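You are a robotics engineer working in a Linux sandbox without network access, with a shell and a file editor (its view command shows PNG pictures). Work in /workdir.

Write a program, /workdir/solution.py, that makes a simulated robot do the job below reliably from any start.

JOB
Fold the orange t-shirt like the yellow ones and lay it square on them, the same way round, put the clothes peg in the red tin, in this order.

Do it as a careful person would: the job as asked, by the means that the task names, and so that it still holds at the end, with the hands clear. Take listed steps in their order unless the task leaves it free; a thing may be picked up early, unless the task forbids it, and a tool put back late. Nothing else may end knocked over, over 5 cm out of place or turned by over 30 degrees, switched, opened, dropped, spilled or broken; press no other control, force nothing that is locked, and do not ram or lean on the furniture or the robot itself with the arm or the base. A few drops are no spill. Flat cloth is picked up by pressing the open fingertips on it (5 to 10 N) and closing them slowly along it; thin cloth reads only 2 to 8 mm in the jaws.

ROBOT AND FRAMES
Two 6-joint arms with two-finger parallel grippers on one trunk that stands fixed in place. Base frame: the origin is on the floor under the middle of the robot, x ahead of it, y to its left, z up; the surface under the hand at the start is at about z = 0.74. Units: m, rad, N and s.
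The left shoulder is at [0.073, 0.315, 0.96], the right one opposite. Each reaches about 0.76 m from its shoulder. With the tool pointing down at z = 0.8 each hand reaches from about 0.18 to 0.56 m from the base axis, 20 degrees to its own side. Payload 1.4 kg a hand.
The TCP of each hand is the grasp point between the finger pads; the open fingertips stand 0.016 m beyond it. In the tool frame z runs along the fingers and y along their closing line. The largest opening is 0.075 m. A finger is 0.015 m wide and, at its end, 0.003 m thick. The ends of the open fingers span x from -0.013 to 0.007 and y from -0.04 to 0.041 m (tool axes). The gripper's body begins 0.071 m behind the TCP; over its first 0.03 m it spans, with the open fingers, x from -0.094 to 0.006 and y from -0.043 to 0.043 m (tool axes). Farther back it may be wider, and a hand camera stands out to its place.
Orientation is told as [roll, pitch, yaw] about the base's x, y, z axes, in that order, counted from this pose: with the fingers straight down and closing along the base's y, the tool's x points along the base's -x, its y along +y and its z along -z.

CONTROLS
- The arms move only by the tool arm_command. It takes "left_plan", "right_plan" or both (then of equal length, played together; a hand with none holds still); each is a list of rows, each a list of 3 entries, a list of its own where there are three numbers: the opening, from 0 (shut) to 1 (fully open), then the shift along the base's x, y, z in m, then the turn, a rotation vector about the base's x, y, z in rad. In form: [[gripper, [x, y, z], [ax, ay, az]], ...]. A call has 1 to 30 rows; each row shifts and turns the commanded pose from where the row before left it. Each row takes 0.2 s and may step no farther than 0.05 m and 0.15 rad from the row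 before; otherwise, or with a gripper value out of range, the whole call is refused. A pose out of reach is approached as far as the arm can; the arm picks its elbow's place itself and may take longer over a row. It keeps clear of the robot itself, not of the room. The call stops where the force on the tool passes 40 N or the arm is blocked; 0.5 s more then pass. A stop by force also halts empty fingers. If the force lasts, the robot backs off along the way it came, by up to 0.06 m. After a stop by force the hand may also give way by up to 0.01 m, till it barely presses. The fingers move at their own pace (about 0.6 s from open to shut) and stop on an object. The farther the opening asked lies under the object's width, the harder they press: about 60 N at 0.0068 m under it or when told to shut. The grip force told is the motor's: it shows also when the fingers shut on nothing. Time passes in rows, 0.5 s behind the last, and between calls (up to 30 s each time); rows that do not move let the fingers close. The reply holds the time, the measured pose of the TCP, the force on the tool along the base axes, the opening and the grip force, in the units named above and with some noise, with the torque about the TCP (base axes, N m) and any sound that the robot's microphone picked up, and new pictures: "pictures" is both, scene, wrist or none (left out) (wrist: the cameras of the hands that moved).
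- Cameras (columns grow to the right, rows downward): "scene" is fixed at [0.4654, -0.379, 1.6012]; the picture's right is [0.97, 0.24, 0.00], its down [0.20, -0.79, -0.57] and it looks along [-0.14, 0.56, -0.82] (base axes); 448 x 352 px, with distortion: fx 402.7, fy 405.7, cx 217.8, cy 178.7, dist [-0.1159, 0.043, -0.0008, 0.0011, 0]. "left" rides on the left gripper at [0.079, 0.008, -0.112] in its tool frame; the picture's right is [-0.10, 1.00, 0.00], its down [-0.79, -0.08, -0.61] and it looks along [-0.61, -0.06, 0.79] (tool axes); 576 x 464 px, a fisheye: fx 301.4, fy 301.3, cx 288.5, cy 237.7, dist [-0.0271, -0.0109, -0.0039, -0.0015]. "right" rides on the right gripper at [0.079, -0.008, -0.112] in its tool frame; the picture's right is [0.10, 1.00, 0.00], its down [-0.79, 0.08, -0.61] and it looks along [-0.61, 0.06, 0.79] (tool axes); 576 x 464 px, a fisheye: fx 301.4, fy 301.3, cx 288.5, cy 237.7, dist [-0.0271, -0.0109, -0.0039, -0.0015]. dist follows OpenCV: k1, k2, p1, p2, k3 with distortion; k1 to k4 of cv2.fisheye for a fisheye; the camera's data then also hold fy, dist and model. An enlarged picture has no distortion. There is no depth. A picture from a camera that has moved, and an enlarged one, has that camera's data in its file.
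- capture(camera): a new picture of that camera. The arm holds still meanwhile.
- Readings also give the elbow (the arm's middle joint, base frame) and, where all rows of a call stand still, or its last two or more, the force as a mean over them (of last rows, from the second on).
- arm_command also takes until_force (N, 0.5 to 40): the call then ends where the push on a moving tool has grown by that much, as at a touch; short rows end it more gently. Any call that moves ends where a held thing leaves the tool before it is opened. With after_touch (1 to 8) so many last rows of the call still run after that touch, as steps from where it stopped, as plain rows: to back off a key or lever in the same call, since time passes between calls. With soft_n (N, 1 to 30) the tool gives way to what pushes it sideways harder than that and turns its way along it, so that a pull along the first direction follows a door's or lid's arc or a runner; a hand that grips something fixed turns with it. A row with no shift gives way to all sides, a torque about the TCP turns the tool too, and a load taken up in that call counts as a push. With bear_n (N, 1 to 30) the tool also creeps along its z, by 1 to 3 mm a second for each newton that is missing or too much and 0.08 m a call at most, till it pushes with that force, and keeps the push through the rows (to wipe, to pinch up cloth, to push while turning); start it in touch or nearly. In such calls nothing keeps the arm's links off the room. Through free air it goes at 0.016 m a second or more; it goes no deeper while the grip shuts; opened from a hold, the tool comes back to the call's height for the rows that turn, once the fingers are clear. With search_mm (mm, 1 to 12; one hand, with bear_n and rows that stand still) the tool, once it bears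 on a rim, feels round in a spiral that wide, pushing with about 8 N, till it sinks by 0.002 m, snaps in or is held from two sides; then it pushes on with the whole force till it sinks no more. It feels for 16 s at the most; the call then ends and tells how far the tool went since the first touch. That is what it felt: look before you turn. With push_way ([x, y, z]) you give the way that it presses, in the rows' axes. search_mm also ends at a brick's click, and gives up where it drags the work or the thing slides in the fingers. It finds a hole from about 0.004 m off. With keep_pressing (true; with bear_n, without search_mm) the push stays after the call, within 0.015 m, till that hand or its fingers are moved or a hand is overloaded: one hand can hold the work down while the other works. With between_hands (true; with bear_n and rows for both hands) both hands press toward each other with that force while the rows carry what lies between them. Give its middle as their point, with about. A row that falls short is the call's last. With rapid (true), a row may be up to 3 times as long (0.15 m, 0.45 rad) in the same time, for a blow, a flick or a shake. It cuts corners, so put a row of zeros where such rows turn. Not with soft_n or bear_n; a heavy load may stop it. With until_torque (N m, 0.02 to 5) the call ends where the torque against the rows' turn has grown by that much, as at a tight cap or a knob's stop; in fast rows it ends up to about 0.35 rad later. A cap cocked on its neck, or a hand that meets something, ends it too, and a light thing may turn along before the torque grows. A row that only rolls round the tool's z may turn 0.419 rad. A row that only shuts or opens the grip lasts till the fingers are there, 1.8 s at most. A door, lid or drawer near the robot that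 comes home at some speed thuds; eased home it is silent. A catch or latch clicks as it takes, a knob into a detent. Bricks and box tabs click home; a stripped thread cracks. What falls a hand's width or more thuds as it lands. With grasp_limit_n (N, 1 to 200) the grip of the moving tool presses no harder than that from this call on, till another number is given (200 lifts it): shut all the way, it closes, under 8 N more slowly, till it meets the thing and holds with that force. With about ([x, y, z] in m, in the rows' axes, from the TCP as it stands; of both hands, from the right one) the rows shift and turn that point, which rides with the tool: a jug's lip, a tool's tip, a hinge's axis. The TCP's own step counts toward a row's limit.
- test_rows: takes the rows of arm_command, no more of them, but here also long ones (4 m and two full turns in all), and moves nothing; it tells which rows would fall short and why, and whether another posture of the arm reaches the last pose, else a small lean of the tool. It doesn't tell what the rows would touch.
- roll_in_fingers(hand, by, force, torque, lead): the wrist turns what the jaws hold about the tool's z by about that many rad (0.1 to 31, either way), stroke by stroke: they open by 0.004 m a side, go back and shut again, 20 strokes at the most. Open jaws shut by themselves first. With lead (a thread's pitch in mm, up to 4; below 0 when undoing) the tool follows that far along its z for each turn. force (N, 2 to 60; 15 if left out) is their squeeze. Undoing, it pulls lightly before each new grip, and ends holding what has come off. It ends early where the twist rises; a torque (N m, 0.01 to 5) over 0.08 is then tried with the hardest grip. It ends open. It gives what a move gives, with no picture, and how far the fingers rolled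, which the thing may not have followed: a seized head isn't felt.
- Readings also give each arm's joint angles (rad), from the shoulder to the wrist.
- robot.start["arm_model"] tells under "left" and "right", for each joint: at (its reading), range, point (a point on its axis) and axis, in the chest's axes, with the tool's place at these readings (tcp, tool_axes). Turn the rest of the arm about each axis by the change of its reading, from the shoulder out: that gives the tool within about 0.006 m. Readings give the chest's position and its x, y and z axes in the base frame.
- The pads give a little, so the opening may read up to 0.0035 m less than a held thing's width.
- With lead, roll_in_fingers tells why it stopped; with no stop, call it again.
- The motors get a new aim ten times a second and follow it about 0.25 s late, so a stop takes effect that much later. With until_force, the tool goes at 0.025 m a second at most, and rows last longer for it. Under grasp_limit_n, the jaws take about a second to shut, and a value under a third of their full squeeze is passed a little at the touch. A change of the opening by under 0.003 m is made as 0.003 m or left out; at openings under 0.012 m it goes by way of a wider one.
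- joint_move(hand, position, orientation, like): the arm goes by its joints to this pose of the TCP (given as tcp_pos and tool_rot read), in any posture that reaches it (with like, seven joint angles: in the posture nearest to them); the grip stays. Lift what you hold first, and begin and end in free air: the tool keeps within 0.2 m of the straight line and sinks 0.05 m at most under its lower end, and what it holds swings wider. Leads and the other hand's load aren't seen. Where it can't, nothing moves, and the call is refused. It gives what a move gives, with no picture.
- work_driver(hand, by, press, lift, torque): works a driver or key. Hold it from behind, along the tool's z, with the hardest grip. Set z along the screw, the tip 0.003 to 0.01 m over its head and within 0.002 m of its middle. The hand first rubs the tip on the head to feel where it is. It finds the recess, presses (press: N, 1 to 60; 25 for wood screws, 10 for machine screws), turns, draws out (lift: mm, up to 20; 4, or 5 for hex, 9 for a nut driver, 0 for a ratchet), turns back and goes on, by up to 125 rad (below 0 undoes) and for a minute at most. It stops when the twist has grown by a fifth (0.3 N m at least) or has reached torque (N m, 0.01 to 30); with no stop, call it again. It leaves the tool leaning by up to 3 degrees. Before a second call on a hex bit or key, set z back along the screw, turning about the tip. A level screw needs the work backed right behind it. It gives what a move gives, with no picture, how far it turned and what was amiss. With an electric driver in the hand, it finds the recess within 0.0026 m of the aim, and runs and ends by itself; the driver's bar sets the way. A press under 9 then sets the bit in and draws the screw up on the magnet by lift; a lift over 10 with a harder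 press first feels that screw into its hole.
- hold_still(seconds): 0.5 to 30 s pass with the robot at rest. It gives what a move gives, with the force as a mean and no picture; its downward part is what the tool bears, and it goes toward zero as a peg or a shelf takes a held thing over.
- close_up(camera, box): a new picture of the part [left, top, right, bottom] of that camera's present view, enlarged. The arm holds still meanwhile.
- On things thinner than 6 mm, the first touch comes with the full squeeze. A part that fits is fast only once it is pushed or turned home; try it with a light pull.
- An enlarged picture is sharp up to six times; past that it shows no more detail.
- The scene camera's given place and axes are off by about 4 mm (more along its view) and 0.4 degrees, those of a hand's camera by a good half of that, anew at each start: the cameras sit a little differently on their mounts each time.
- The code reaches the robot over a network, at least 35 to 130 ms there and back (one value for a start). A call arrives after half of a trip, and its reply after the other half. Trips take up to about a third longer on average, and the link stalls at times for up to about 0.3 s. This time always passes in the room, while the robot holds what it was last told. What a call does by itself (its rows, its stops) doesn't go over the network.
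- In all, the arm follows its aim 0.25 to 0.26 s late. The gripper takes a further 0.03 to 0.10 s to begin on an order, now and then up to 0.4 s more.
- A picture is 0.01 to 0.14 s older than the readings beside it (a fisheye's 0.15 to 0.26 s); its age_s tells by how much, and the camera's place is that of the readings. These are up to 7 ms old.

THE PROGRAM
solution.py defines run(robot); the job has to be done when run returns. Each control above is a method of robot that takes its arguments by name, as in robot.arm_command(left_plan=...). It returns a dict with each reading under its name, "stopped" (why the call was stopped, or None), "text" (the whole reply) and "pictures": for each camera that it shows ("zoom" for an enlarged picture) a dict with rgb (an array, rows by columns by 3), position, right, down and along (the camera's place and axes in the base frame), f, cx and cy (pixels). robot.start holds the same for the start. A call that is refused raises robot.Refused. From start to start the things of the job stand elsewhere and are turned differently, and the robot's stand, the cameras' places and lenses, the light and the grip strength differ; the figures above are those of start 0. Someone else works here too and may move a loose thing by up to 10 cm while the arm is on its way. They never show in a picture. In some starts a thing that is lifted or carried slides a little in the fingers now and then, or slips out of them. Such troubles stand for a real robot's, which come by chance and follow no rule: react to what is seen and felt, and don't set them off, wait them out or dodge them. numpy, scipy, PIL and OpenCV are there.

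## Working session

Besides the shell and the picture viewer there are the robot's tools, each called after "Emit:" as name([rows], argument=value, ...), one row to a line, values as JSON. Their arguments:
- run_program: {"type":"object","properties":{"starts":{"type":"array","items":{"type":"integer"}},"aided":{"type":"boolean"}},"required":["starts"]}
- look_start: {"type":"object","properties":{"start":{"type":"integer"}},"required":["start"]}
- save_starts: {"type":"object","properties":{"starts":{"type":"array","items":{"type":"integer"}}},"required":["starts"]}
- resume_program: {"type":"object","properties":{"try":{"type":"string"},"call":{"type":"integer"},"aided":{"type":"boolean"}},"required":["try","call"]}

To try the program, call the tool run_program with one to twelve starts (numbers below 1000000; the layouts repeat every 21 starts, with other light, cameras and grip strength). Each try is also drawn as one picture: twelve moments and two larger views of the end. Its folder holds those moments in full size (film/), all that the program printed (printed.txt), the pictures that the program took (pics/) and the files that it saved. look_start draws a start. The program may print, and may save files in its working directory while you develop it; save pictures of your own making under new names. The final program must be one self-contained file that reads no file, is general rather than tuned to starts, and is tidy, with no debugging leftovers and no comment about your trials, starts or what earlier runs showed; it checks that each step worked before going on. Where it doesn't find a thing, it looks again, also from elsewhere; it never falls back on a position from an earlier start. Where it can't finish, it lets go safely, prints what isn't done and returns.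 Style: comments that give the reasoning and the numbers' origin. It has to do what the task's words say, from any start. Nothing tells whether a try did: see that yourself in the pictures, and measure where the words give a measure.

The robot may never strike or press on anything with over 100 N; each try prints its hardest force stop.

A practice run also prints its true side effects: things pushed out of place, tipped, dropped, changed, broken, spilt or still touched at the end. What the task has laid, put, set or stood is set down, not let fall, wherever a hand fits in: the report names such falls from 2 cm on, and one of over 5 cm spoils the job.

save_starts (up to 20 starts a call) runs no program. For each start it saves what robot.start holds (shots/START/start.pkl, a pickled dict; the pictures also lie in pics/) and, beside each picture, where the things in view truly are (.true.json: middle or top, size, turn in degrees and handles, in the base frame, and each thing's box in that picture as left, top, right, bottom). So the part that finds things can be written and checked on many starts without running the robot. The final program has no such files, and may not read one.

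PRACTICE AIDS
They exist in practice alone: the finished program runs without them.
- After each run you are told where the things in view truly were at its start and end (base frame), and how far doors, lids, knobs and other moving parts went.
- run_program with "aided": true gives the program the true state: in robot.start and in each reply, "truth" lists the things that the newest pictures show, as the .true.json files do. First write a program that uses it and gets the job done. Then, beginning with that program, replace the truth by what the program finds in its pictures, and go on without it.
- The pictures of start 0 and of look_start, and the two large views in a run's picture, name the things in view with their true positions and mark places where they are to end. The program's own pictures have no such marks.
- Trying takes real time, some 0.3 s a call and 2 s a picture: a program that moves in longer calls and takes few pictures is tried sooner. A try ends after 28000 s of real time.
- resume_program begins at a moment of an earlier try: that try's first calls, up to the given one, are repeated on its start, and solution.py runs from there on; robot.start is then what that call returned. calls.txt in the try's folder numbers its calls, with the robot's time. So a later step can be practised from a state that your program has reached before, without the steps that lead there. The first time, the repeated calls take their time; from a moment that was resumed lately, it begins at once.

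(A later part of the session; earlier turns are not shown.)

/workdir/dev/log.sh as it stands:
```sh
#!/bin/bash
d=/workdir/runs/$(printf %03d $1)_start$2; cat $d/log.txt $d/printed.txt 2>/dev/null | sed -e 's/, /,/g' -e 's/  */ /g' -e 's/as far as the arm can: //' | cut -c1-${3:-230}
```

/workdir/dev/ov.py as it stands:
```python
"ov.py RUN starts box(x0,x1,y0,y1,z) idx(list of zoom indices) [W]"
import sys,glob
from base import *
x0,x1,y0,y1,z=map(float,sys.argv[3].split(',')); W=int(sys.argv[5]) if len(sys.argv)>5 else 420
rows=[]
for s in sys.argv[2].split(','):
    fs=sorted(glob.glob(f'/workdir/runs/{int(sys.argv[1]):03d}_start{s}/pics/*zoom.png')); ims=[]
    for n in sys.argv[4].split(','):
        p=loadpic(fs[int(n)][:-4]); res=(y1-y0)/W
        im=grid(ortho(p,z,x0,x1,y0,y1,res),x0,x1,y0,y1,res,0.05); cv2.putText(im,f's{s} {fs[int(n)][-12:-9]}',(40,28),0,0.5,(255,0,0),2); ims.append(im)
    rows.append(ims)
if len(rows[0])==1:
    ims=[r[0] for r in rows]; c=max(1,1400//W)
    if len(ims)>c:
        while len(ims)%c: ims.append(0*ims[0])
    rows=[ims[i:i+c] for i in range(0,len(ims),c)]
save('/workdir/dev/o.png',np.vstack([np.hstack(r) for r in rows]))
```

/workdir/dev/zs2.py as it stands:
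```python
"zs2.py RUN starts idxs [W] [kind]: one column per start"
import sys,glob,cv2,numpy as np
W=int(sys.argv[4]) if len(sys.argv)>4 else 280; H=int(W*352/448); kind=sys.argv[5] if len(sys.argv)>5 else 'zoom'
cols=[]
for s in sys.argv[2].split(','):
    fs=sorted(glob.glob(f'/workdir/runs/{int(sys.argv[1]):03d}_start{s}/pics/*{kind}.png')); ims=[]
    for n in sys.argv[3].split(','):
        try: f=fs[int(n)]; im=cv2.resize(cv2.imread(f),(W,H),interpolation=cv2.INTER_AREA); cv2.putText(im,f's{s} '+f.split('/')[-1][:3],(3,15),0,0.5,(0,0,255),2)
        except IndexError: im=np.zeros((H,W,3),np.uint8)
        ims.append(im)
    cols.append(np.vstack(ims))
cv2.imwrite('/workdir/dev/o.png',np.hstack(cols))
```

Emit:
run_program(starts=[1,3,4,6,8,11,13,17,19,7,9,2], aided=true)

```text
start 1: the program ran to its end; ended at 125 s after 49 calls; force stops 0; side effects: none; picture: runs/020_start1/film.png
truly, at the start (base frame, m): orange t-shirt middle [0.497, -0.113, 0.742], its own corners (two of the hem, then the upper outer ends) [[0.288, 0.081, 0.742], [0.247, -0.249, 0.742], [0.579, -0.377, 0.743], [0.642, 0.123, 0.743]], the middle of its top edge [0.698, -0.138, 0.742], 100% lying open; clothes peg middle [0.537, 0.368, 0.747], turned -89.0 degrees; peg tin top [0.653, 0.319, 0.744], turned -67.0 degrees; folded yellow t-shirt middle [0.341, 0.342, 0.771], turned -106.0 degrees; folded yellow t-shirt middle [0.348, 0.332, 0.75], turned -109.0 degrees
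truly, at the end (base frame, m): orange t-shirt middle [0.342, 0.335, 0.795], its own corners (two of the hem, then the upper outer ends) [[0.419, 0.366, 0.788], [0.403, 0.267, 0.796], [0.397, 0.345, 0.794], [0.409, 0.32, 0.796]], the middle of its top edge [0.405, 0.281, 0.783], 26% lying open; clothes peg middle [0.537, 0.368, 0.747], turned -89.0 degrees; peg tin top [0.653, 0.319, 0.744], turned -67.0 degrees; porch post middle [0.29, -0.525, 0.764], turned -90.0 degrees; gable with a hole middle [0.295, -0.585, 0.777], turned 0.0 degrees; porch post middle [0.37, -0.525, 0.764], turned -90.0 degrees; long plain log middle [0.295, -0.645, 0.75], turned 0.0 degrees; long green log middle [0.295, -0.695, 0.75], turned 0.0 degrees; long plain log middle [0.295, -0.745, 0.75], turned 0.0 degrees; chimney middle [0.47, -0.525, 0.759], turned -90.0 degrees; plain gable middle [0.475, -0.585, 0.777], turned 0.0 degrees; long green log middle [0.475, -0.645, 0.75], turned 0.0 degrees; long plain log middle [0.295, -0.795, 0.75], turned 0.0 degrees; long plain log middle [0.475, -0.695, 0.75], turned 0.0 degrees; long plain log middle [0.475, -0.745, 0.75], turned 0.0 degrees; folded yellow t-shirt middle [0.341, 0.342, 0.771], turned -106.0 degrees

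start 3: the program ran to its end; ended at 129 s after 49 calls; force stops 0; side effects: none; picture: runs/020_start3/film.png
truly, at the start (base frame, m): orange t-shirt middle [0.41, -0.187, 0.742], its own corners (two of the hem, then the upper outer ends) [[0.176, -0.024, 0.742], [0.181, -0.357, 0.742], [0.529, -0.437, 0.742], [0.521, 0.067, 0.743]], the middle of its top edge [0.613, -0.184, 0.742], 100% lying open; clothes peg middle [0.474, 0.278, 0.747], turned -90.0 degrees; peg tin top [0.592, 0.255, 0.744], turned -65.0 degrees; folded yellow t-shirt middle [0.292, 0.279, 0.771], turned -79.0 degrees; folded yellow t-shirt middle [0.305, 0.279, 0.75], turned -82.0 degrees
truly, at the end (base frame, m): orange t-shirt middle [0.288, 0.28, 0.796], its own corners (two of the hem, then the upper outer ends) [[0.352, 0.341, 0.783], [0.36, 0.255, 0.783], [0.326, 0.313, 0.787], [0.331, 0.227, 0.798]], the middle of its top edge [0.363, 0.278, 0.786], 24% lying open; clothes peg middle [0.474, 0.278, 0.747], turned -90.0 degrees; peg tin top [0.592, 0.255, 0.744], turned -65.0 degrees; porch post middle [0.24, -0.575, 0.764], turned -90.0 degrees; porch post middle [0.32, -0.575, 0.764], turned -90.0 degrees; gable with a hole middle [0.245, -0.635, 0.777], turned 0.0 degrees; long plain log middle [0.245, -0.695, 0.75], turned 0.0 degrees; chimney middle [0.42, -0.575, 0.759], turned -90.0 degrees; plain gable middle [0.425, -0.635, 0.777], turned 0.0 degrees; long green log middle [0.245, -0.745, 0.75], turned 0.0 degrees; long green log middle [0.425, -0.695, 0.75], turned 0.0 degrees; long plain log middle [0.245, -0.795, 0.75], turned 0.0 degrees; folded yellow t-shirt middle [0.292, 0.279, 0.771], turned -79.0 degrees; folded yellow t-shirt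 middle [0.305, 0.279, 0.75], turned -82.0 degrees; long plain log middle [0.425, -0.745, 0.75], turned 0.0 degrees; long plain log middle [0.245, -0.845, 0.75], turned 0.0 degrees

start 4: the program ran to its end; ended at 130 s after 49 calls; force stops 0; side effects: none; picture: runs/020_start4/film.png
truly, at the start (base frame, m): orange t-shirt middle [0.492, -0.098, 0.742], its own corners (two of the hem, then the upper outer ends) [[0.234, 0.025, 0.742], [0.294, -0.303, 0.742], [0.65, -0.326, 0.743], [0.56, 0.171, 0.743]], the middle of its top edge [0.692, -0.062, 0.742], 100% lying open; clothes peg middle [0.515, 0.396, 0.747], turned -73.0 degrees; peg tin top [0.668, 0.339, 0.744], turned -112.0 degrees; folded yellow t-shirt middle [0.336, 0.309, 0.771], turned -88.0 degrees; folded yellow t-shirt middle [0.347, 0.302, 0.75], turned -90.0 degrees
truly, at the end (base frame, m): orange t-shirt middle [0.325, 0.329, 0.799], its own corners (two of the hem, then the upper outer ends) [[0.391, 0.334, 0.785], [0.36, 0.347, 0.783], [0.379, 0.367, 0.791], [0.385, 0.274, 0.796]], the middle of its top edge [0.414, 0.306, 0.783], 24% lying open; clothes peg middle [0.515, 0.396, 0.747], turned -73.0 degrees; peg tin top [0.668, 0.339, 0.744], turned -112.0 degrees; gable with a hole middle [0.295, -0.535, 0.777], turned 0.0 degrees; porch post middle [0.29, -0.475, 0.764], turned -90.0 degrees; long plain log middle [0.295, -0.595, 0.75], turned 0.0 degrees; long green log middle [0.295, -0.645, 0.75], turned 0.0 degrees; porch post middle [0.37, -0.475, 0.764], turned -90.0 degrees; long plain log middle [0.295, -0.695, 0.75], turned 0.0 degrees; long plain log middle [0.295, -0.745, 0.75], turned 0.0 degrees; plain gable middle [0.475, -0.535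, 0.777], turned 0.0 degrees; chimney middle [0.47, -0.475, 0.759], turned -90.0 degrees; long green log middle [0.475, -0.595, 0.75], turned 0.0 degrees; long plain log middle [0.475, -0.645, 0.75], turned 0.0 degrees; long plain log middle [0.475, -0.695, 0.75], turned 0.0 degrees; folded yellow t-shirt middle [0.336, 0.309, 0.771], turned -88.0 degrees

start 6: the program ran to its end; ended at 134 s after 48 calls; force stops 0; side effects: none; picture: runs/020_start6/film.png
truly, at the start (base frame, m): orange t-shirt middle [0.45, -0.177, 0.742], its own corners (two of the hem, then the upper outer ends) [[0.209, -0.025, 0.742], [0.229, -0.357, 0.742], [0.58, -0.421, 0.743], [0.549, 0.082, 0.743]], the middle of its top edge [0.653, -0.164, 0.742], 100% lying open; clothes peg middle [0.486, 0.206, 0.747], turned -89.0 degrees; peg tin top [0.637, 0.212, 0.744], turned -99.0 degrees; folded yellow t-shirt middle [0.305, 0.282, 0.771], turned -82.0 degrees; folded yellow t-shirt middle [0.319, 0.281, 0.75], turned -84.0 degrees
truly, at the end (base frame, m): orange t-shirt middle [0.315, 0.291, 0.795], its own corners (two of the hem, then the upper outer ends) [[0.381, 0.339, 0.795], [0.392, 0.247, 0.783], [0.342, 0.336, 0.791], [0.373, 0.261, 0.809]], the middle of its top edge [0.404, 0.277, 0.783], 26% lying open; clothes peg middle [0.486, 0.206, 0.747], turned -89.0 degrees; peg tin top [0.637, 0.212, 0.744], turned -99.0 degrees; porch post middle [0.24, -0.575, 0.764], turned -90.0 degrees; gable with a hole middle [0.245, -0.635, 0.777], turned 0.0 degrees; porch post middle [0.32, -0.575, 0.764], turned -90.0 degrees; long plain log middle [0.245, -0.695, 0.75], turned 0.0 degrees; chimney middle [0.42, -0.575, 0.759], turned -90.0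 degrees; plain gable middle [0.425, -0.635, 0.777], turned 0.0 degrees; long green log middle [0.245, -0.745, 0.75], turned 0.0 degrees; long green log middle [0.425, -0.695, 0.75], turned 0.0 degrees; long plain log middle [0.245, -0.795, 0.75], turned 0.0 degrees; folded yellow t-shirt middle [0.305, 0.282, 0.771], turned -82.0 degrees; long plain log middle [0.425, -0.745, 0.75], turned 0.0 degrees; folded yellow t-shirt middle [0.319, 0.281, 0.75], turned -84.0 degrees; long plain log middle [0.245, -0.845, 0.75], turned 0.0 degrees

start 8: the program ran to its end; ended at 127 s after 48 calls; force stops 0; side effects: none; picture: runs/020_start8/film.png
truly, at the start (base frame, m): orange t-shirt middle [0.458, -0.14, 0.742], its own corners (two of the hem, then the upper outer ends) [[0.218, 0.014, 0.742], [0.236, -0.318, 0.742], [0.586, -0.386, 0.743], [0.559, 0.118, 0.743]], the middle of its top edge [0.661, -0.129, 0.742], 100% lying open; clothes peg middle [0.554, 0.269, 0.747], turned -76.0 degrees; peg tin top [0.667, 0.286, 0.744], turned -72.0 degrees; folded yellow t-shirt middle [0.347, 0.293, 0.771], turned -92.0 degrees; folded yellow t-shirt middle [0.357, 0.283, 0.75], turned -94.0 degrees
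truly, at the end (base frame, m): orange t-shirt middle [0.351, 0.302, 0.795], its own corners (two of the hem, then the upper outer ends) [[0.404, 0.317, 0.785], [0.431, 0.252, 0.786], [0.374, 0.307, 0.786], [0.4, 0.246, 0.802]], the middle of its top edge [0.466, 0.295, 0.776], 27% lying open; clothes peg middle [0.554, 0.269, 0.747], turned -76.0 degrees; peg tin top [0.667, 0.286, 0.744], turned -72.0 degrees; porch post middle [0.29, -0.525, 0.764], turned -90.0 degrees; gable with a hole middle [0.295, -0.585, 0.777], turned 0.0 degrees; porch post middle [0.37, -0.525, 0.764], turned -90.0 degrees; long plain log middle [0.295, -0.645, 0.75], turned 0.0 degrees; long green log middle [0.295, -0.695, 0.75], turned 0.0 degrees; long plain log middle [0.295, -0.745, 0.75], turned 0.0 degrees; chimney middle [0.47, -0.525, 0.759], turned -90.0 degrees; plain gable middle [0.475, -0.585, 0.777], turned 0.0 degrees; long plain log middle [0.295, -0.795, 0.75], turned 0.0 degrees; long green log middle [0.475, -0.645, 0.75], turned 0.0 degrees; folded yellow t-shirt middle [0.347, 0.293, 0.771], turned -92.0 degrees; long plain log middle [0.475, -0.695, 0.75], turned 0.0 degrees; folded yellow t-shirt middle [0.357, 0.283, 0.75], turned -94.0 degrees

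start 11: the program ran to its end; ended at 139 s after 50 calls; force stops 0; side effects: none; picture: runs/020_start11/film.png
truly, at the start (base frame, m): orange t-shirt middle [0.503, -0.158, 0.742], its own corners (two of the hem, then the upper outer ends) [[0.224, -0.1, 0.742], [0.358, -0.404, 0.742], [0.709, -0.343, 0.743], [0.506, 0.119, 0.743]], the middle of its top edge [0.688, -0.077, 0.742], 100% lying open; clothes peg middle [0.539, 0.258, 0.747], turned -83.0 degrees; peg tin top [0.679, 0.31, 0.744], turned -94.0 degrees; folded yellow t-shirt middle [0.314, 0.307, 0.771], turned -93.0 degrees; folded yellow t-shirt middle [0.324, 0.296, 0.75], turned -95.0 degrees; red tin middle [0.679, 0.31, 0.76], turned -94.0 degrees
truly, at the end (base frame, m): orange t-shirt middle [0.29, 0.289, 0.791], its own corners (two of the hem, then the upper outer ends) [[0.358, 0.229, 0.79], [0.32, 0.15, 0.749], [0.218, 0.188, 0.788], [0.269, 0.399, 0.762]], the middle of its top edge [0.406, 0.289, 0.783], 32% lying open; clothes peg middle [0.539, 0.258, 0.747], turned -83.0 degrees; peg tin top [0.679, 0.31, 0.744], turned -94.0 degrees; porch post middle [0.29, -0.525, 0.764], turned -90.0 degrees; gable with a hole middle [0.295, -0.585, 0.777], turned 0.0 degrees; porch post middle [0.37, -0.525, 0.764], turned -90.0 degrees; long plain log middle [0.295, -0.645, 0.75], turned 0.0 degrees; long green log middle [0.295, -0.695, 0.75], turned 0.0 degrees; long plain log middle [0.295, -0.745, 0.75], turned 0.0 degrees; chimney middle [0.47, -0.525, 0.759], turned -90.0 degrees; plain gable middle [0.475, -0.585, 0.777], turned 0.0 degrees; long plain log middle [0.295, -0.795, 0.75], turned 0.0 degrees; long green log middle [0.475, -0.645,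 0.75], turned 0.0 degrees; long plain log middle [0.475, -0.695, 0.75], turned 0.0 degrees; folded yellow t-shirt middle [0.314, 0.307, 0.771], turned -93.0 degrees; folded yellow t-shirt middle [0.324, 0.296, 0.75], turned -95.0 degrees

start 13: the program ran to its end; ended at 126 s after 50 calls; force stops 0; side effects: none; picture: runs/020_start13/film.png
truly, at the start (base frame, m): orange t-shirt middle [0.562, -0.14, 0.742], its own corners (two of the hem, then the upper outer ends) [[0.348, 0.049, 0.742], [0.315, -0.283, 0.742], [0.652, -0.402, 0.743], [0.701, 0.1, 0.743]], the middle of its top edge [0.764, -0.159, 0.742], 100% lying open; clothes peg middle [0.548, 0.263, 0.747], turned -92.0 degrees; peg tin top [0.697, 0.346, 0.744], turned -128.0 degrees; folded yellow t-shirt middle [0.364, 0.279, 0.771], turned -85.0 degrees; folded yellow t-shirt middle [0.377, 0.275, 0.75], turned -88.0 degrees
truly, at the end (base frame, m): orange t-shirt middle [0.356, 0.284, 0.795], its own corners (two of the hem, then the upper outer ends) [[0.451, 0.341, 0.793], [0.459, 0.249, 0.788], [0.381, 0.346, 0.792], [0.391, 0.238, 0.796]], the middle of its top edge [0.437, 0.277, 0.792], 24% lying open; clothes peg middle [0.548, 0.263, 0.747], turned -92.0 degrees; peg tin top [0.697, 0.346, 0.744], turned -128.0 degrees; porch post middle [0.34, -0.525, 0.764], turned -90.0 degrees; gable with a hole middle [0.345, -0.585, 0.777], turned 0.0 degrees; long plain log middle [0.345, -0.645, 0.75], turned 0.0 degrees; porch post middle [0.42, -0.525, 0.764], turned -90.0 degrees; long green log middle [0.345, -0.695, 0.75], turned 0.0 degrees; long plain log middle [0.345, -0.745, 0.75], turned 0.0 degrees; chimney middle [0.52, -0.525, 0.759],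 turned -90.0 degrees; long plain log middle [0.345, -0.795, 0.75], turned 0.0 degrees; folded yellow t-shirt middle [0.364, 0.279, 0.771], turned -85.0 degrees; folded yellow t-shirt middle [0.377, 0.275, 0.75], turned -88.0 degrees; long plain log middle [0.525, -0.695, 0.75], turned 0.0 degrees; long plain log middle [0.525, -0.745, 0.75], turned 0.0 degrees

start 17: the program ran to its end; ended at 127 s after 49 calls; force stops 0; side effects: none; picture: runs/020_start17/film.png
truly, at the start (base frame, m): orange t-shirt middle [0.501, -0.162, 0.742], its own corners (two of the hem, then the upper outer ends) [[0.261, -0.008, 0.742], [0.279, -0.34, 0.742], [0.629, -0.408, 0.743], [0.602, 0.096, 0.743]], the middle of its top edge [0.704, -0.151, 0.742], 100% lying open; clothes peg middle [0.557, 0.347, 0.747], turned -110.0 degrees; peg tin top [0.752, 0.306, 0.744], turned -78.0 degrees; folded yellow t-shirt middle [0.34, 0.304, 0.771], turned -101.0 degrees; folded yellow t-shirt middle [0.348, 0.291, 0.75], turned -104.0 degrees
truly, at the end (base frame, m): orange t-shirt middle [0.323, 0.315, 0.794], its own corners (two of the hem, then the upper outer ends) [[0.439, 0.335, 0.793], [0.411, 0.228, 0.789], [0.361, 0.35, 0.791], [0.325, 0.257, 0.795]], the middle of its top edge [0.415, 0.311, 0.799], 26% lying open; clothes peg middle [0.557, 0.347, 0.747], turned -110.0 degrees; peg tin top [0.752, 0.306, 0.744], turned -78.0 degrees; porch post middle [0.29, -0.525, 0.764], turned -90.0 degrees; gable with a hole middle [0.295, -0.585, 0.777], turned 0.0 degrees; porch post middle [0.37, -0.525, 0.764], turned -90.0 degrees; long plain log middle [0.295, -0.645, 0.75], turned 0.0 degrees; long green log middle [0.295, -0.695, 0.75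], turned 0.0 degrees; long plain log middle [0.295, -0.745, 0.75], turned 0.0 degrees; chimney middle [0.47, -0.525, 0.759], turned -90.0 degrees; plain gable middle [0.475, -0.585, 0.777], turned 0.0 degrees; long green log middle [0.475, -0.645, 0.75], turned 0.0 degrees; long plain log middle [0.295, -0.795, 0.75], turned 0.0 degrees; long plain log middle [0.475, -0.695, 0.75], turned 0.0 degrees; folded yellow t-shirt middle [0.34, 0.304, 0.771], turned -101.0 degrees; folded yellow t-shirt middle [0.348, 0.291, 0.75], turned -104.0 degrees

start 19: the program ran to its end; ended at 123 s after 50 calls; force stops 0; side effects: none; picture: runs/020_start19/film.png
truly, at the start (base frame, m): orange t-shirt middle [0.517, -0.125, 0.742], its own corners (two of the hem, then the upper outer ends) [[0.237, -0.068, 0.742], [0.373, -0.372, 0.742], [0.724, -0.309, 0.743], [0.518, 0.151, 0.742]], the middle of its top edge [0.702, -0.043, 0.742], 100% lying open; clothes peg middle [0.558, 0.218, 0.747], turned 61.0 degrees; peg tin top [0.669, 0.301, 0.744], turned -98.0 degrees; folded yellow t-shirt middle [0.336, 0.322, 0.771], turned -94.0 degrees; folded yellow t-shirt middle [0.345, 0.309, 0.75], turned -97.0 degrees
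truly, at the end (base frame, m): orange t-shirt middle [0.337, 0.321, 0.798], its own corners (two of the hem, then the upper outer ends) [[0.355, 0.379, 0.783], [0.368, 0.31, 0.786], [0.354, 0.376, 0.801], [0.337, 0.249, 0.8]], the middle of its top edge [0.416, 0.293, 0.797], 20% lying open; clothes peg middle [0.558, 0.218, 0.747], turned 61.0 degrees; peg tin top [0.669, 0.301, 0.744], turned -98.0 degrees; porch post middle [0.29, -0.525, 0.764], turned -90.0 degrees; gable with a hole middle [0.295, -0.585, 0.777], turned 0.0 degrees; porch post middle [0.37, -0.525, 0.764], turned -90.0 degrees; long plain log middle [0.295, -0.645, 0.75], turned 0.0 degrees; long green log middle [0.295, -0.695, 0.75], turned 0.0 degrees; long plain log middle [0.295, -0.745, 0.75], turned 0.0 degrees; chimney middle [0.47, -0.525, 0.759], turned -90.0 degrees; plain gable middle [0.475, -0.585, 0.777], turned 0.0 degrees; long plain log middle [0.295, -0.795, 0.75], turned 0.0 degrees; long green log middle [0.475, -0.645, 0.75], turned 0.0 degrees; long plain log middle [0.475, -0.695, 0.75], turned 0.0 degrees; folded yellow t-shirt middle [0.336, 0.322, 0.771], turned -94.0 degrees; folded yellow t-shirt middle [0.345, 0.309, 0.75], turned -97.0 degrees

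start 7: the program ran to its end; ended at 128 s after 49 calls; force stops 0; side effects: none; picture: runs/020_start7/film.png
truly, at the start (base frame, m): orange t-shirt middle [0.46, -0.157, 0.742], its own corners (two of the hem, then the upper outer ends) [[0.235, 0.017, 0.742], [0.223, -0.315, 0.742], [0.566, -0.413, 0.743], [0.583, 0.091, 0.742]], the middle of its top edge [0.663, -0.164, 0.742], 100% lying open; clothes peg middle [0.524, 0.334, 0.747], turned -87.0 degrees; peg tin top [0.736, 0.279, 0.744], turned -86.0 degrees; folded yellow t-shirt middle [0.356, 0.293, 0.771], turned -84.0 degrees; folded yellow t-shirt middle [0.369, 0.291, 0.75], turned -86.0 degrees
truly, at the end (base frame, m): orange t-shirt middle [0.354, 0.287, 0.798], its own corners (two of the hem, then the upper outer ends) [[0.438, 0.299, 0.783], [0.443, 0.262, 0.79], [0.382, 0.33, 0.789], [0.363, 0.266, 0.805]], the middle of its top edge [0.458, 0.311, 0.804], 25% lying open; clothes peg middle [0.524, 0.334, 0.747], turned -87.0 degrees; peg tin top [0.736, 0.279, 0.744], turned -86.0 degrees; porch post middle [0.29, -0.525, 0.764], turned -90.0 degrees; gable with a hole middle [0.295, -0.585, 0.777], turned 0.0 degrees; porch post middle [0.37, -0.525, 0.764], turned -90.0 degrees; long plain log middle [0.295, -0.645, 0.75], turned 0.0 degrees; long green log middle [0.295, -0.695, 0.75], turned 0.0 degrees; chimney middle [0.47, -0.525, 0.759], turned -90.0 degrees; long plain log middle [0.295, -0.745, 0.75], turned 0.0 degrees; plain gable middle [0.475, -0.585, 0.777], turned 0.0 degrees; long green log middle [0.475, -0.645, 0.75], turned 0.0 degrees; long plain log middle [0.295, -0.795, 0.75], turned 0.0 degrees; folded yellow t-shirt middle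 [0.356, 0.293, 0.771], turned -84.0 degrees; long plain log middle [0.475, -0.695, 0.75], turned 0.0 degrees; folded yellow t-shirt middle [0.369, 0.291, 0.75], turned -86.0 degrees

start 9: the program ran to its end; ended at 120 s after 49 calls; force stops 0; side effects: none; picture: runs/020_start9/film.png
truly, at the start (base frame, m): orange t-shirt middle [0.428, -0.172, 0.742], its own corners (two of the hem, then the upper outer ends) [[0.189, -0.017, 0.742], [0.205, -0.349, 0.742], [0.554, -0.418, 0.743], [0.53, 0.086, 0.743]], the middle of its top edge [0.631, -0.162, 0.742], 100% lying open; clothes peg middle [0.514, 0.224, 0.747], turned -95.0 degrees; peg tin top [0.643, 0.215, 0.744], turned -57.0 degrees; folded yellow t-shirt middle [0.304, 0.319, 0.771], turned -83.0 degrees; folded yellow t-shirt middle [0.317, 0.317, 0.75], turned -86.0 degrees
truly, at the end (base frame, m): orange t-shirt middle [0.304, 0.319, 0.795], its own corners (two of the hem, then the upper outer ends) [[0.381, 0.368, 0.805], [0.377, 0.292, 0.792], [0.355, 0.335, 0.793], [0.368, 0.343, 0.803]], the middle of its top edge [0.392, 0.296, 0.785], 26% lying open; clothes peg middle [0.514, 0.224, 0.747], turned -95.0 degrees; peg tin top [0.643, 0.215, 0.744], turned -57.0 degrees; porch post middle [0.24, -0.525, 0.764], turned -90.0 degrees; gable with a hole middle [0.245, -0.585, 0.777], turned 0.0 degrees; porch post middle [0.32, -0.525, 0.764], turned -90.0 degrees; long plain log middle [0.245, -0.645, 0.75], turned 0.0 degrees; long green log middle [0.245, -0.695, 0.75], turned 0.0 degrees; chimney middle [0.42, -0.525, 0.759], turned -90.0 degrees; plain gable middle [0.425, -0.585, 0.777], turned 0.0 degrees; long plain log middle [0.245, -0.745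, 0.75], turned 0.0 degrees; long green log middle [0.425, -0.645, 0.75], turned 0.0 degrees; long plain log middle [0.245, -0.795, 0.75], turned 0.0 degrees; long plain log middle [0.425, -0.695, 0.75], turned 0.0 degrees; long plain log middle [0.425, -0.745, 0.75], turned 0.0 degrees; folded yellow t-shirt middle [0.304, 0.319, 0.771], turned -83.0 degrees

start 2: the program ran to its end; ended at 127 s after 49 calls; force stops 0; side effects: none; picture: runs/020_start2/film.png
truly, at the start (base frame, m): orange t-shirt middle [0.44, -0.093, 0.742], its own corners (two of the hem, then the upper outer ends) [[0.171, 0.002, 0.742], [0.264, -0.318, 0.742], [0.621, -0.303, 0.743], [0.479, 0.181, 0.743]], the middle of its top edge [0.635, -0.036, 0.742], 100% lying open; clothes peg middle [0.53, 0.397, 0.747], turned 87.0 degrees; peg tin top [0.693, 0.199, 0.744], turned -83.0 degrees; folded yellow t-shirt middle [0.284, 0.352, 0.771], turned -89.0 degrees; folded yellow t-shirt middle [0.295, 0.344, 0.75], turned -92.0 degrees
truly, at the end (base frame, m): orange t-shirt middle [0.277, 0.355, 0.797], its own corners (two of the hem, then the upper outer ends) [[0.349, 0.363, 0.799], [0.344, 0.36, 0.801], [0.344, 0.359, 0.809], [0.285, 0.313, 0.801]], the middle of its top edge [0.368, 0.362, 0.783], 24% lying open; clothes peg middle [0.53, 0.397, 0.747], turned 87.0 degrees; peg tin top [0.693, 0.199, 0.744], turned -83.0 degrees; porch post middle [0.24, -0.525, 0.764], turned -90.0 degrees; gable with a hole middle [0.245, -0.585, 0.777], turned 0.0 degrees; porch post middle [0.32, -0.525, 0.764], turned -90.0 degrees; long plain log middle [0.245, -0.645, 0.75], turned 0.0 degrees; long green log middle [0.245, -0.695, 0.75], turned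 0.0 degrees; chimney middle [0.42, -0.525, 0.759], turned -90.0 degrees; plain gable middle [0.425, -0.585, 0.777], turned 0.0 degrees; long plain log middle [0.245, -0.745, 0.75], turned 0.0 degrees; long green log middle [0.425, -0.645, 0.75], turned 0.0 degrees; long plain log middle [0.425, -0.695, 0.75], turned 0.0 degrees; long plain log middle [0.245, -0.795, 0.75], turned 0.0 degrees; long plain log middle [0.425, -0.745, 0.75], turned 0.0 degrees; folded yellow t-shirt middle [0.284, 0.352, 0.771], turned -89.0 degrees
```

```bash
cd /workdir/dev; python3 zs2.py 20 1,3,4,6,8,13 -6,-5,-4,-2,-1 300; cp o.png o1.png; python3 zs2.py 20 11,17,19,7,9,2 -6,-5,-4,-2,-1 300; for s in 1 3 4 6 8 11 13 17 19 7 9 2; do echo == $s; ./log.sh 20 $s | grep -E "PACKET|FINAL|v0" | tr '\n' ' ' | sed "s/'//g; s/v0: 0.09,hr: 0.165,//; s/pull: 0.004,//; s/drag: 0.005,//"; ./log.sh 20 $s | grep " up " | tail -4 | grep -o "w=[0-9.]*" | tr '\n' ' '; ./log.sh 20 $s | grep -c '!!'; done
```

```text
== 1
{op: 0.8,hl: 42,roll: -25,op2: 1.0,tail: 0.053,zr: 0.012,spread: 1} PACKET [-0.004 0.003] 3 [0.238 0.206] FINAL [-0.011 -0.003] 2 [0.218 0.207] w=6.8 w=6.8 w=8.3 w=7.7 0
== 3
{op: 1.0,hl: 55,roll: -25,op2: 1.0,tail: 0.053,zr: 0.025,spread: 0} PACKET [-0.014 0.004] 4 [0.217 0.207] FINAL [-0.009 0.006] -6 [0.189 0.197] w=7.2 w=6.9 w=10.6 w=9.9 0
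== 4
{op: 0.8,hl: 68,roll: -25,op2: 0.8,tail: 0.053,zr: 0.012,spread: 1} PACKET [-0.016 -0. ] -3 [0.236 0.184] FINAL [-0.017 0.017] -6 [0.23 0.179] w=7.7 w=7.0 w=8.3 w=7.3 0
== 6
{op: 1.0,hl: 42,roll: -25,op2: 0.8,tail: 0.045,zr: 0.025,spread: 0} PACKET [-0.016 0.008] 5 [0.219 0.202] FINAL [0.005 0.01 ] -5 [0.202 0.206] w=7.0 w=7.6 w=8.4 w=9.2 0
== 8
{op: 0.8,hl: 55,roll: -25,op2: 1.0,tail: 0.045,zr: 0.012,spread: 1} PACKET [-0.012 0.001] 2 [0.24 0.184] FINAL [0.011 0.011] 0 [0.247 0.19 ] w=8.7 w=7.1 w=7.7 w=8.1 0
== 11
{op: 1.0,hl: 68,roll: -25,op2: 1.0,tail: 0.045,zr: 0.025,spread: 0} PACKET [-0.011 0.009] 4 [0.251 0.168] FINAL [-0.011 -0.026] -15 [0.247 0.26 ] w=7.1 w=6.2 w=5.9 w=3.1 1
== 13
{op: 0.8,hl: 42,roll: -40,op2: 0.8,tail: 0.053,zr: 0.012,spread: 1} PACKET [-0.002 0.005] 6 [0.225 0.179] FINAL [0.005 0.009] -2 [0.209 0.184] w=7.8 w=7.2 w=6.1 w=8.1 1
== 17
{op: 1.0,hl: 55,roll: -40,op2: 0.8,tail: 0.053,zr: 0.025,spread: 0} PACKET [ 0.009 -0.008] -1 [0.223 0.199] FINAL [0.004 0.005] 0 [0.216 0.19 ] w=7.4 w=7.6 w=6.0 w=8.1 0
== 19
{op: 0.8,hl: 68,roll: -40,op2: 1.0,tail: 0.053,zr: 0.012,spread: 1} PACKET [-0.016 0.007] 7 [0.188 0.199] FINAL [-0.002 0. ] 0 [0.163 0.196] w=7.3 w=8.3 w=9.2 w=7.6 0
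== 7
{op: 1.0,hl: 42,roll: -40,op2: 1.0,tail: 0.045,zr: 0.025,spread: 0} PACKET [-0.003 -0.008] 0 [0.202 0.18 ] FINAL [0.002 0. ] -4 [0.196 0.193] w=4.7 w=6.5 w=6.2 w=6.5 0
== 9
{op: 0.8,hl: 55,roll: -40,op2: 0.8,tail: 0.045,zr: 0.012,spread: 1} PACKET [-0.009 0.007] -1 [0.213 0.208] FINAL [-0.002 0.008] -6 [0.191 0.217] w=6.4 w=6.4 w=7.8 w=6.1 0
== 2
{op: 1.0,hl: 68,roll: -40,op2: 0.8,tail: 0.045,zr: 0.025,spread: 0} PACKET [ 0.005 -0.005] -3 [0.217 0.188] FINAL [-0.002 -0.004] -5 [0.2 0.2] w=3.6 w=5.3 w=8.4 w=6.4 1
```

View /workdir/dev/o1.png

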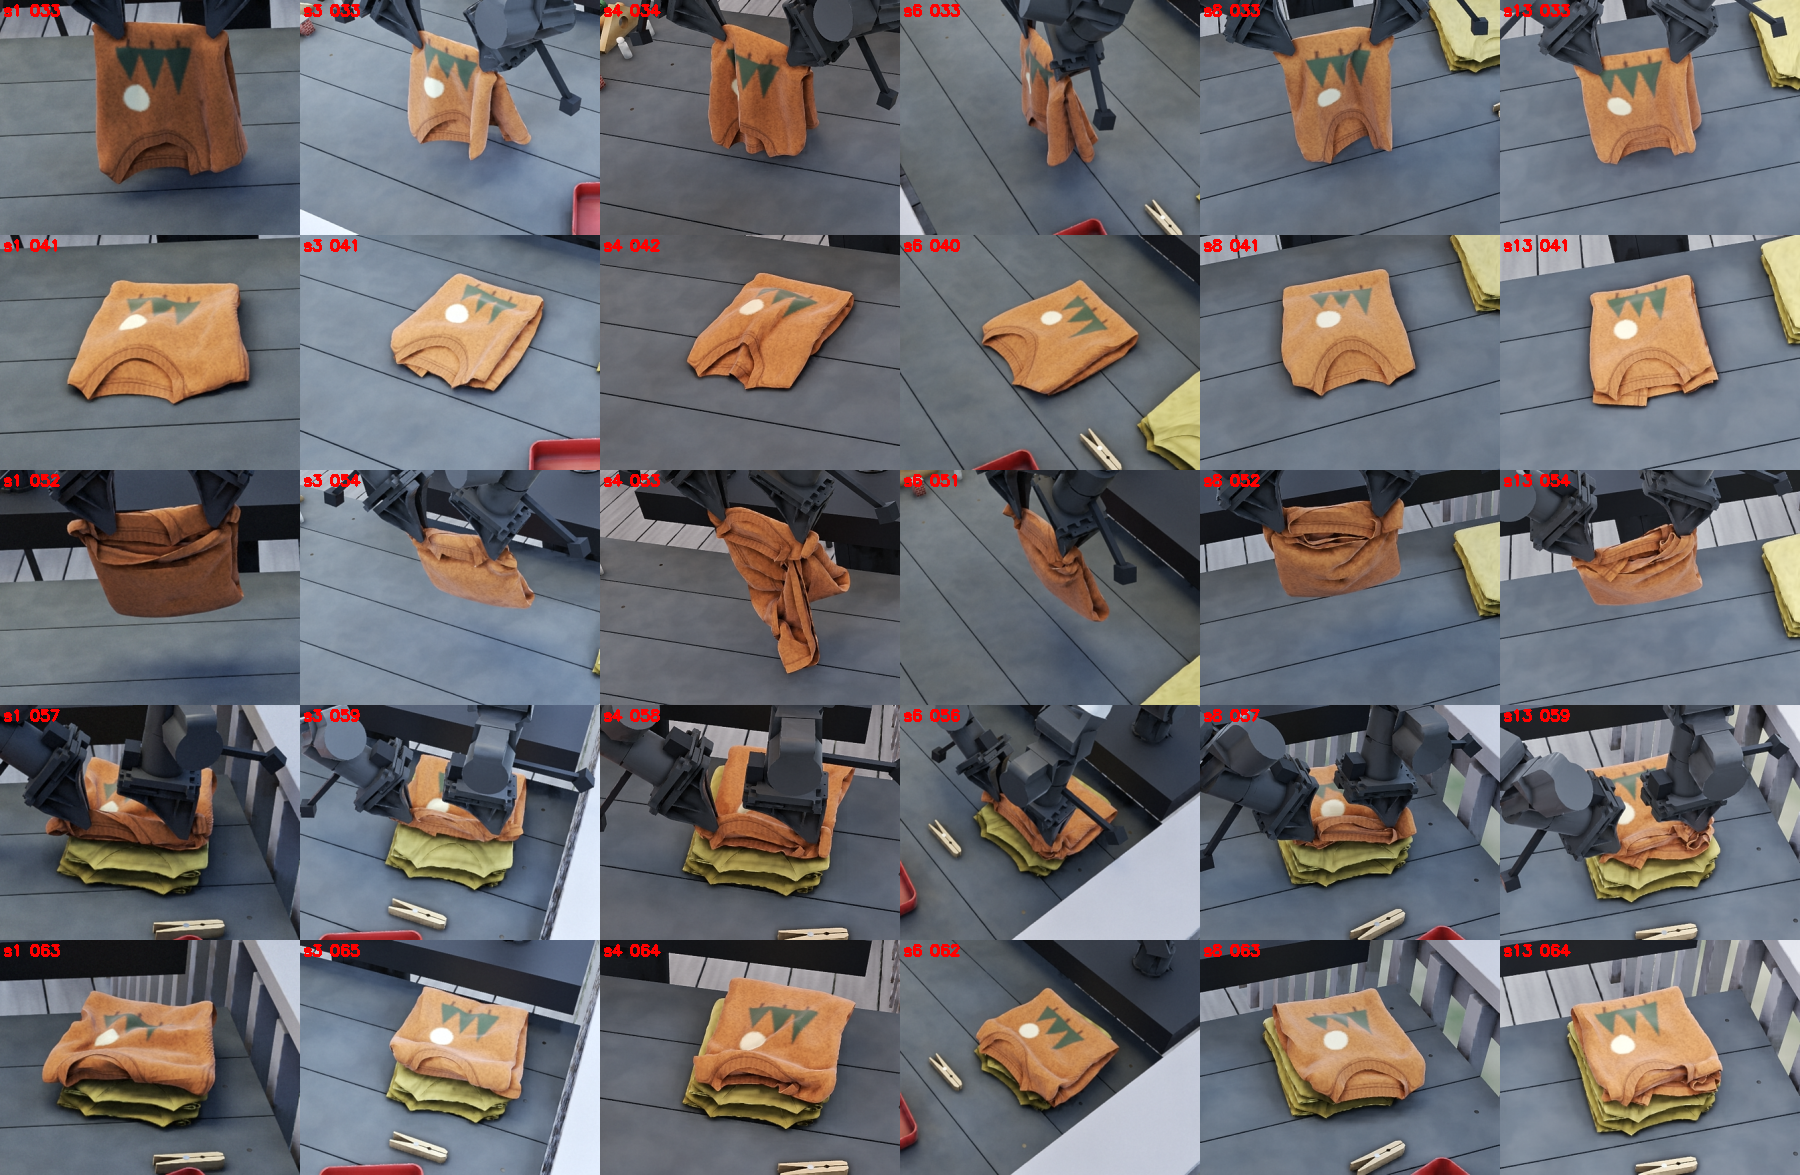

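View /workdir/dev/o.png

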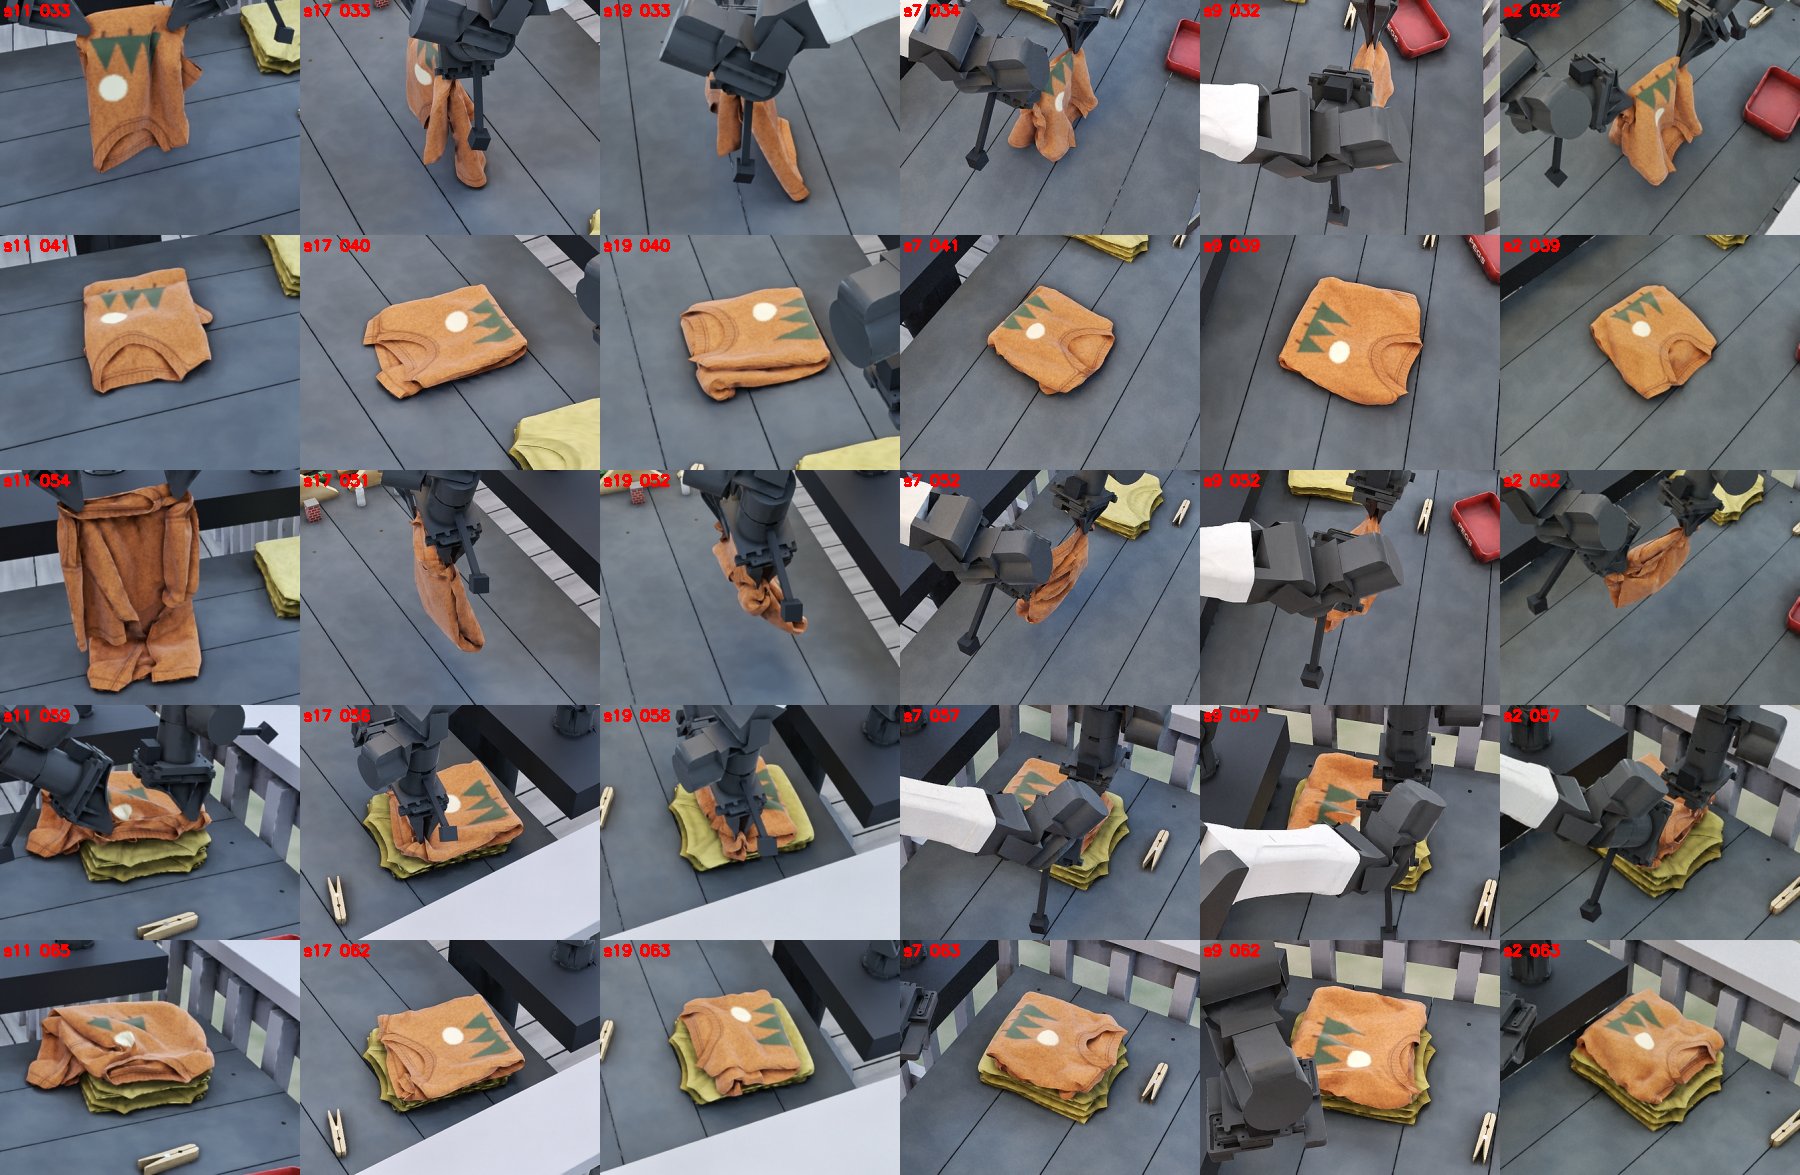

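```bash
cd /workdir/dev; sed -i 's/c=max(1,1400\/\/W)/c=max(1,1700\/\/W)/' ov.py; python3 ov.py 20 1,6,13,7,3,8,17,9,4,11,19,2 0.26,0.58,-0.19,0.13,0.752 -5 400; for s in 1 6 13 7 3 8 17 9 4 11 19 2; do echo -n "$s "; ./log.sh 20 $s | grep -E "STRIP|corners" | head -3 | sed 's/0\././g'; done
```

```text
1 STRIP right [-.081 -.076] left [.106 .083] width [.188 .159] hem [.011 . ] end .452
corners [[.013,.024],[.015,-.035],[.354,.07],[.357,-.066],[.438,-.018]]
corners [[.09,.042],[.084,-.051],[.055,.019],[.075,-.004],[.106,-.041]] [.78]
6 STRIP right [-.095 -.081] left [.09 .087] width [.185 .168] hem [.014 .013] end .456
corners [[.007,.033],[.01,-.048],[.342,.079],[.359,-.055],[.432,-.005]]
corners [[.085,.037],[.105,-.047],[.035,.039],[.061,-.035],[.104,-.016]] [.774]
13 STRIP right [-.079 -.079] left [.094 .082] width [.173 .161] hem [.011 .006] end .454
corners [[-.008,.023],[-.0,-.029],[.337,.074],[.339,-.067],[.422,-.009]]
corners [[.105,.038],[.106,-.033],[.016,.059],[.011,-.062],[.081,-.011]] [.775]
7 STRIP right [-.055 -.101] left [.104 .085] width [.159 .186] hem [.042 .019] end .46
corners [[-.002,.003],[.04,.002],[.321,.049],[.321,-.025],[.425,.005]]
corners [[.077,-.003],[.085,-.037],[.031,.031],[.0,-.031],[.105,.012]] [.793]
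3 STRIP right [-.083 -.077] left [.102 .094] width [.185 .171] hem [.013 .002] end .458
corners [[.008,.051],[.007,-.025],[.336,.067],[.344,-.057],[.43,.004]]
corners [[.097,.048],[.106,-.034],[.033,.027],[.029,-.059],[.097,-.011]] [.779]
8 STRIP right [-.093 -.087] left [.088 .089] width [.181 .176] hem [ .008 -. ] end .462
corners [[.015,.026],[.014,-.012],[.349,.067],[.359,-.057],[.439,.01]]
corners [[.049,.024],[.087,-.043],[.03,.014],[.049,-.052],[.108,.007]] [.779]
17 STRIP right [-.086 -.084] left [.101 .093] width [.187 .176] hem [.023 .013] end .462
corners [[-.018,.035],[-.009,-.022],[.334,.059],[.322,-.056],[.412,.012]]
corners [[.106,.045],[.094,-.053],[.005,.049],[-.012,-.05],[.062,.024]] [.777]
9 STRIP right [-.062 -.083] left [.106 .104] width [.168 .187] hem [.015 .01 ] end .452
corners [[-.002,.037],[.011,-.026],[.332,.069],[.346,-.046],[.426,-.015]]
corners [[.083,.047],[.085,-.032],[.049,.012],[.067,.017],[.105,-.037]] [.789]
4 STRIP right [-.08 -.096] left [.096 .086] width [.176 .182] hem [ .003 -.001] end .456
corners [[.013,.029],[.019,-.005],[.358,.067],[.355,-.05],[.443,-.002]]
corners [[.049,.01],[.053,-.003],[.043,.049],[.046,-.05],[.112,-.009]] [.79]
11 STRIP right [-.081 -.077] left [.087 .073] width [.168 .149] hem [-.023 .017] end .458
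corners [[.013,.018],[.018,-.032],[.33,.1],[.365,-.052],[.439,-.006]]
corners [[.071,.001],[.077,-.051],[.014,.094],[.047,-.061],[.111,-.018]] [.779]
19 STRIP right [-.086 -.076] left [.099 .087] width [.185 .163] hem [.069 .014] end .448
corners [[-.023,.039],[-.022,-.008],[.309,.083],[.311,-.059],[.403,-.004]]
corners [[.073,.051],[.063,-.009],[.021,.06],[-.0,-.073],[.085,-.024]] [.781]
2 STRIP right [-.054 -.111] left [.113 .074] width [.167 .184] hem [.025 .022] end .46
corners [[.006,.004],[.056,.029],[.336,.051],[.321,-.024],[.426,.024]]
corners [[.077,.016],[.072,.015],[.062,.014],[.011,-.041],[.106,.016]] [.785]
```

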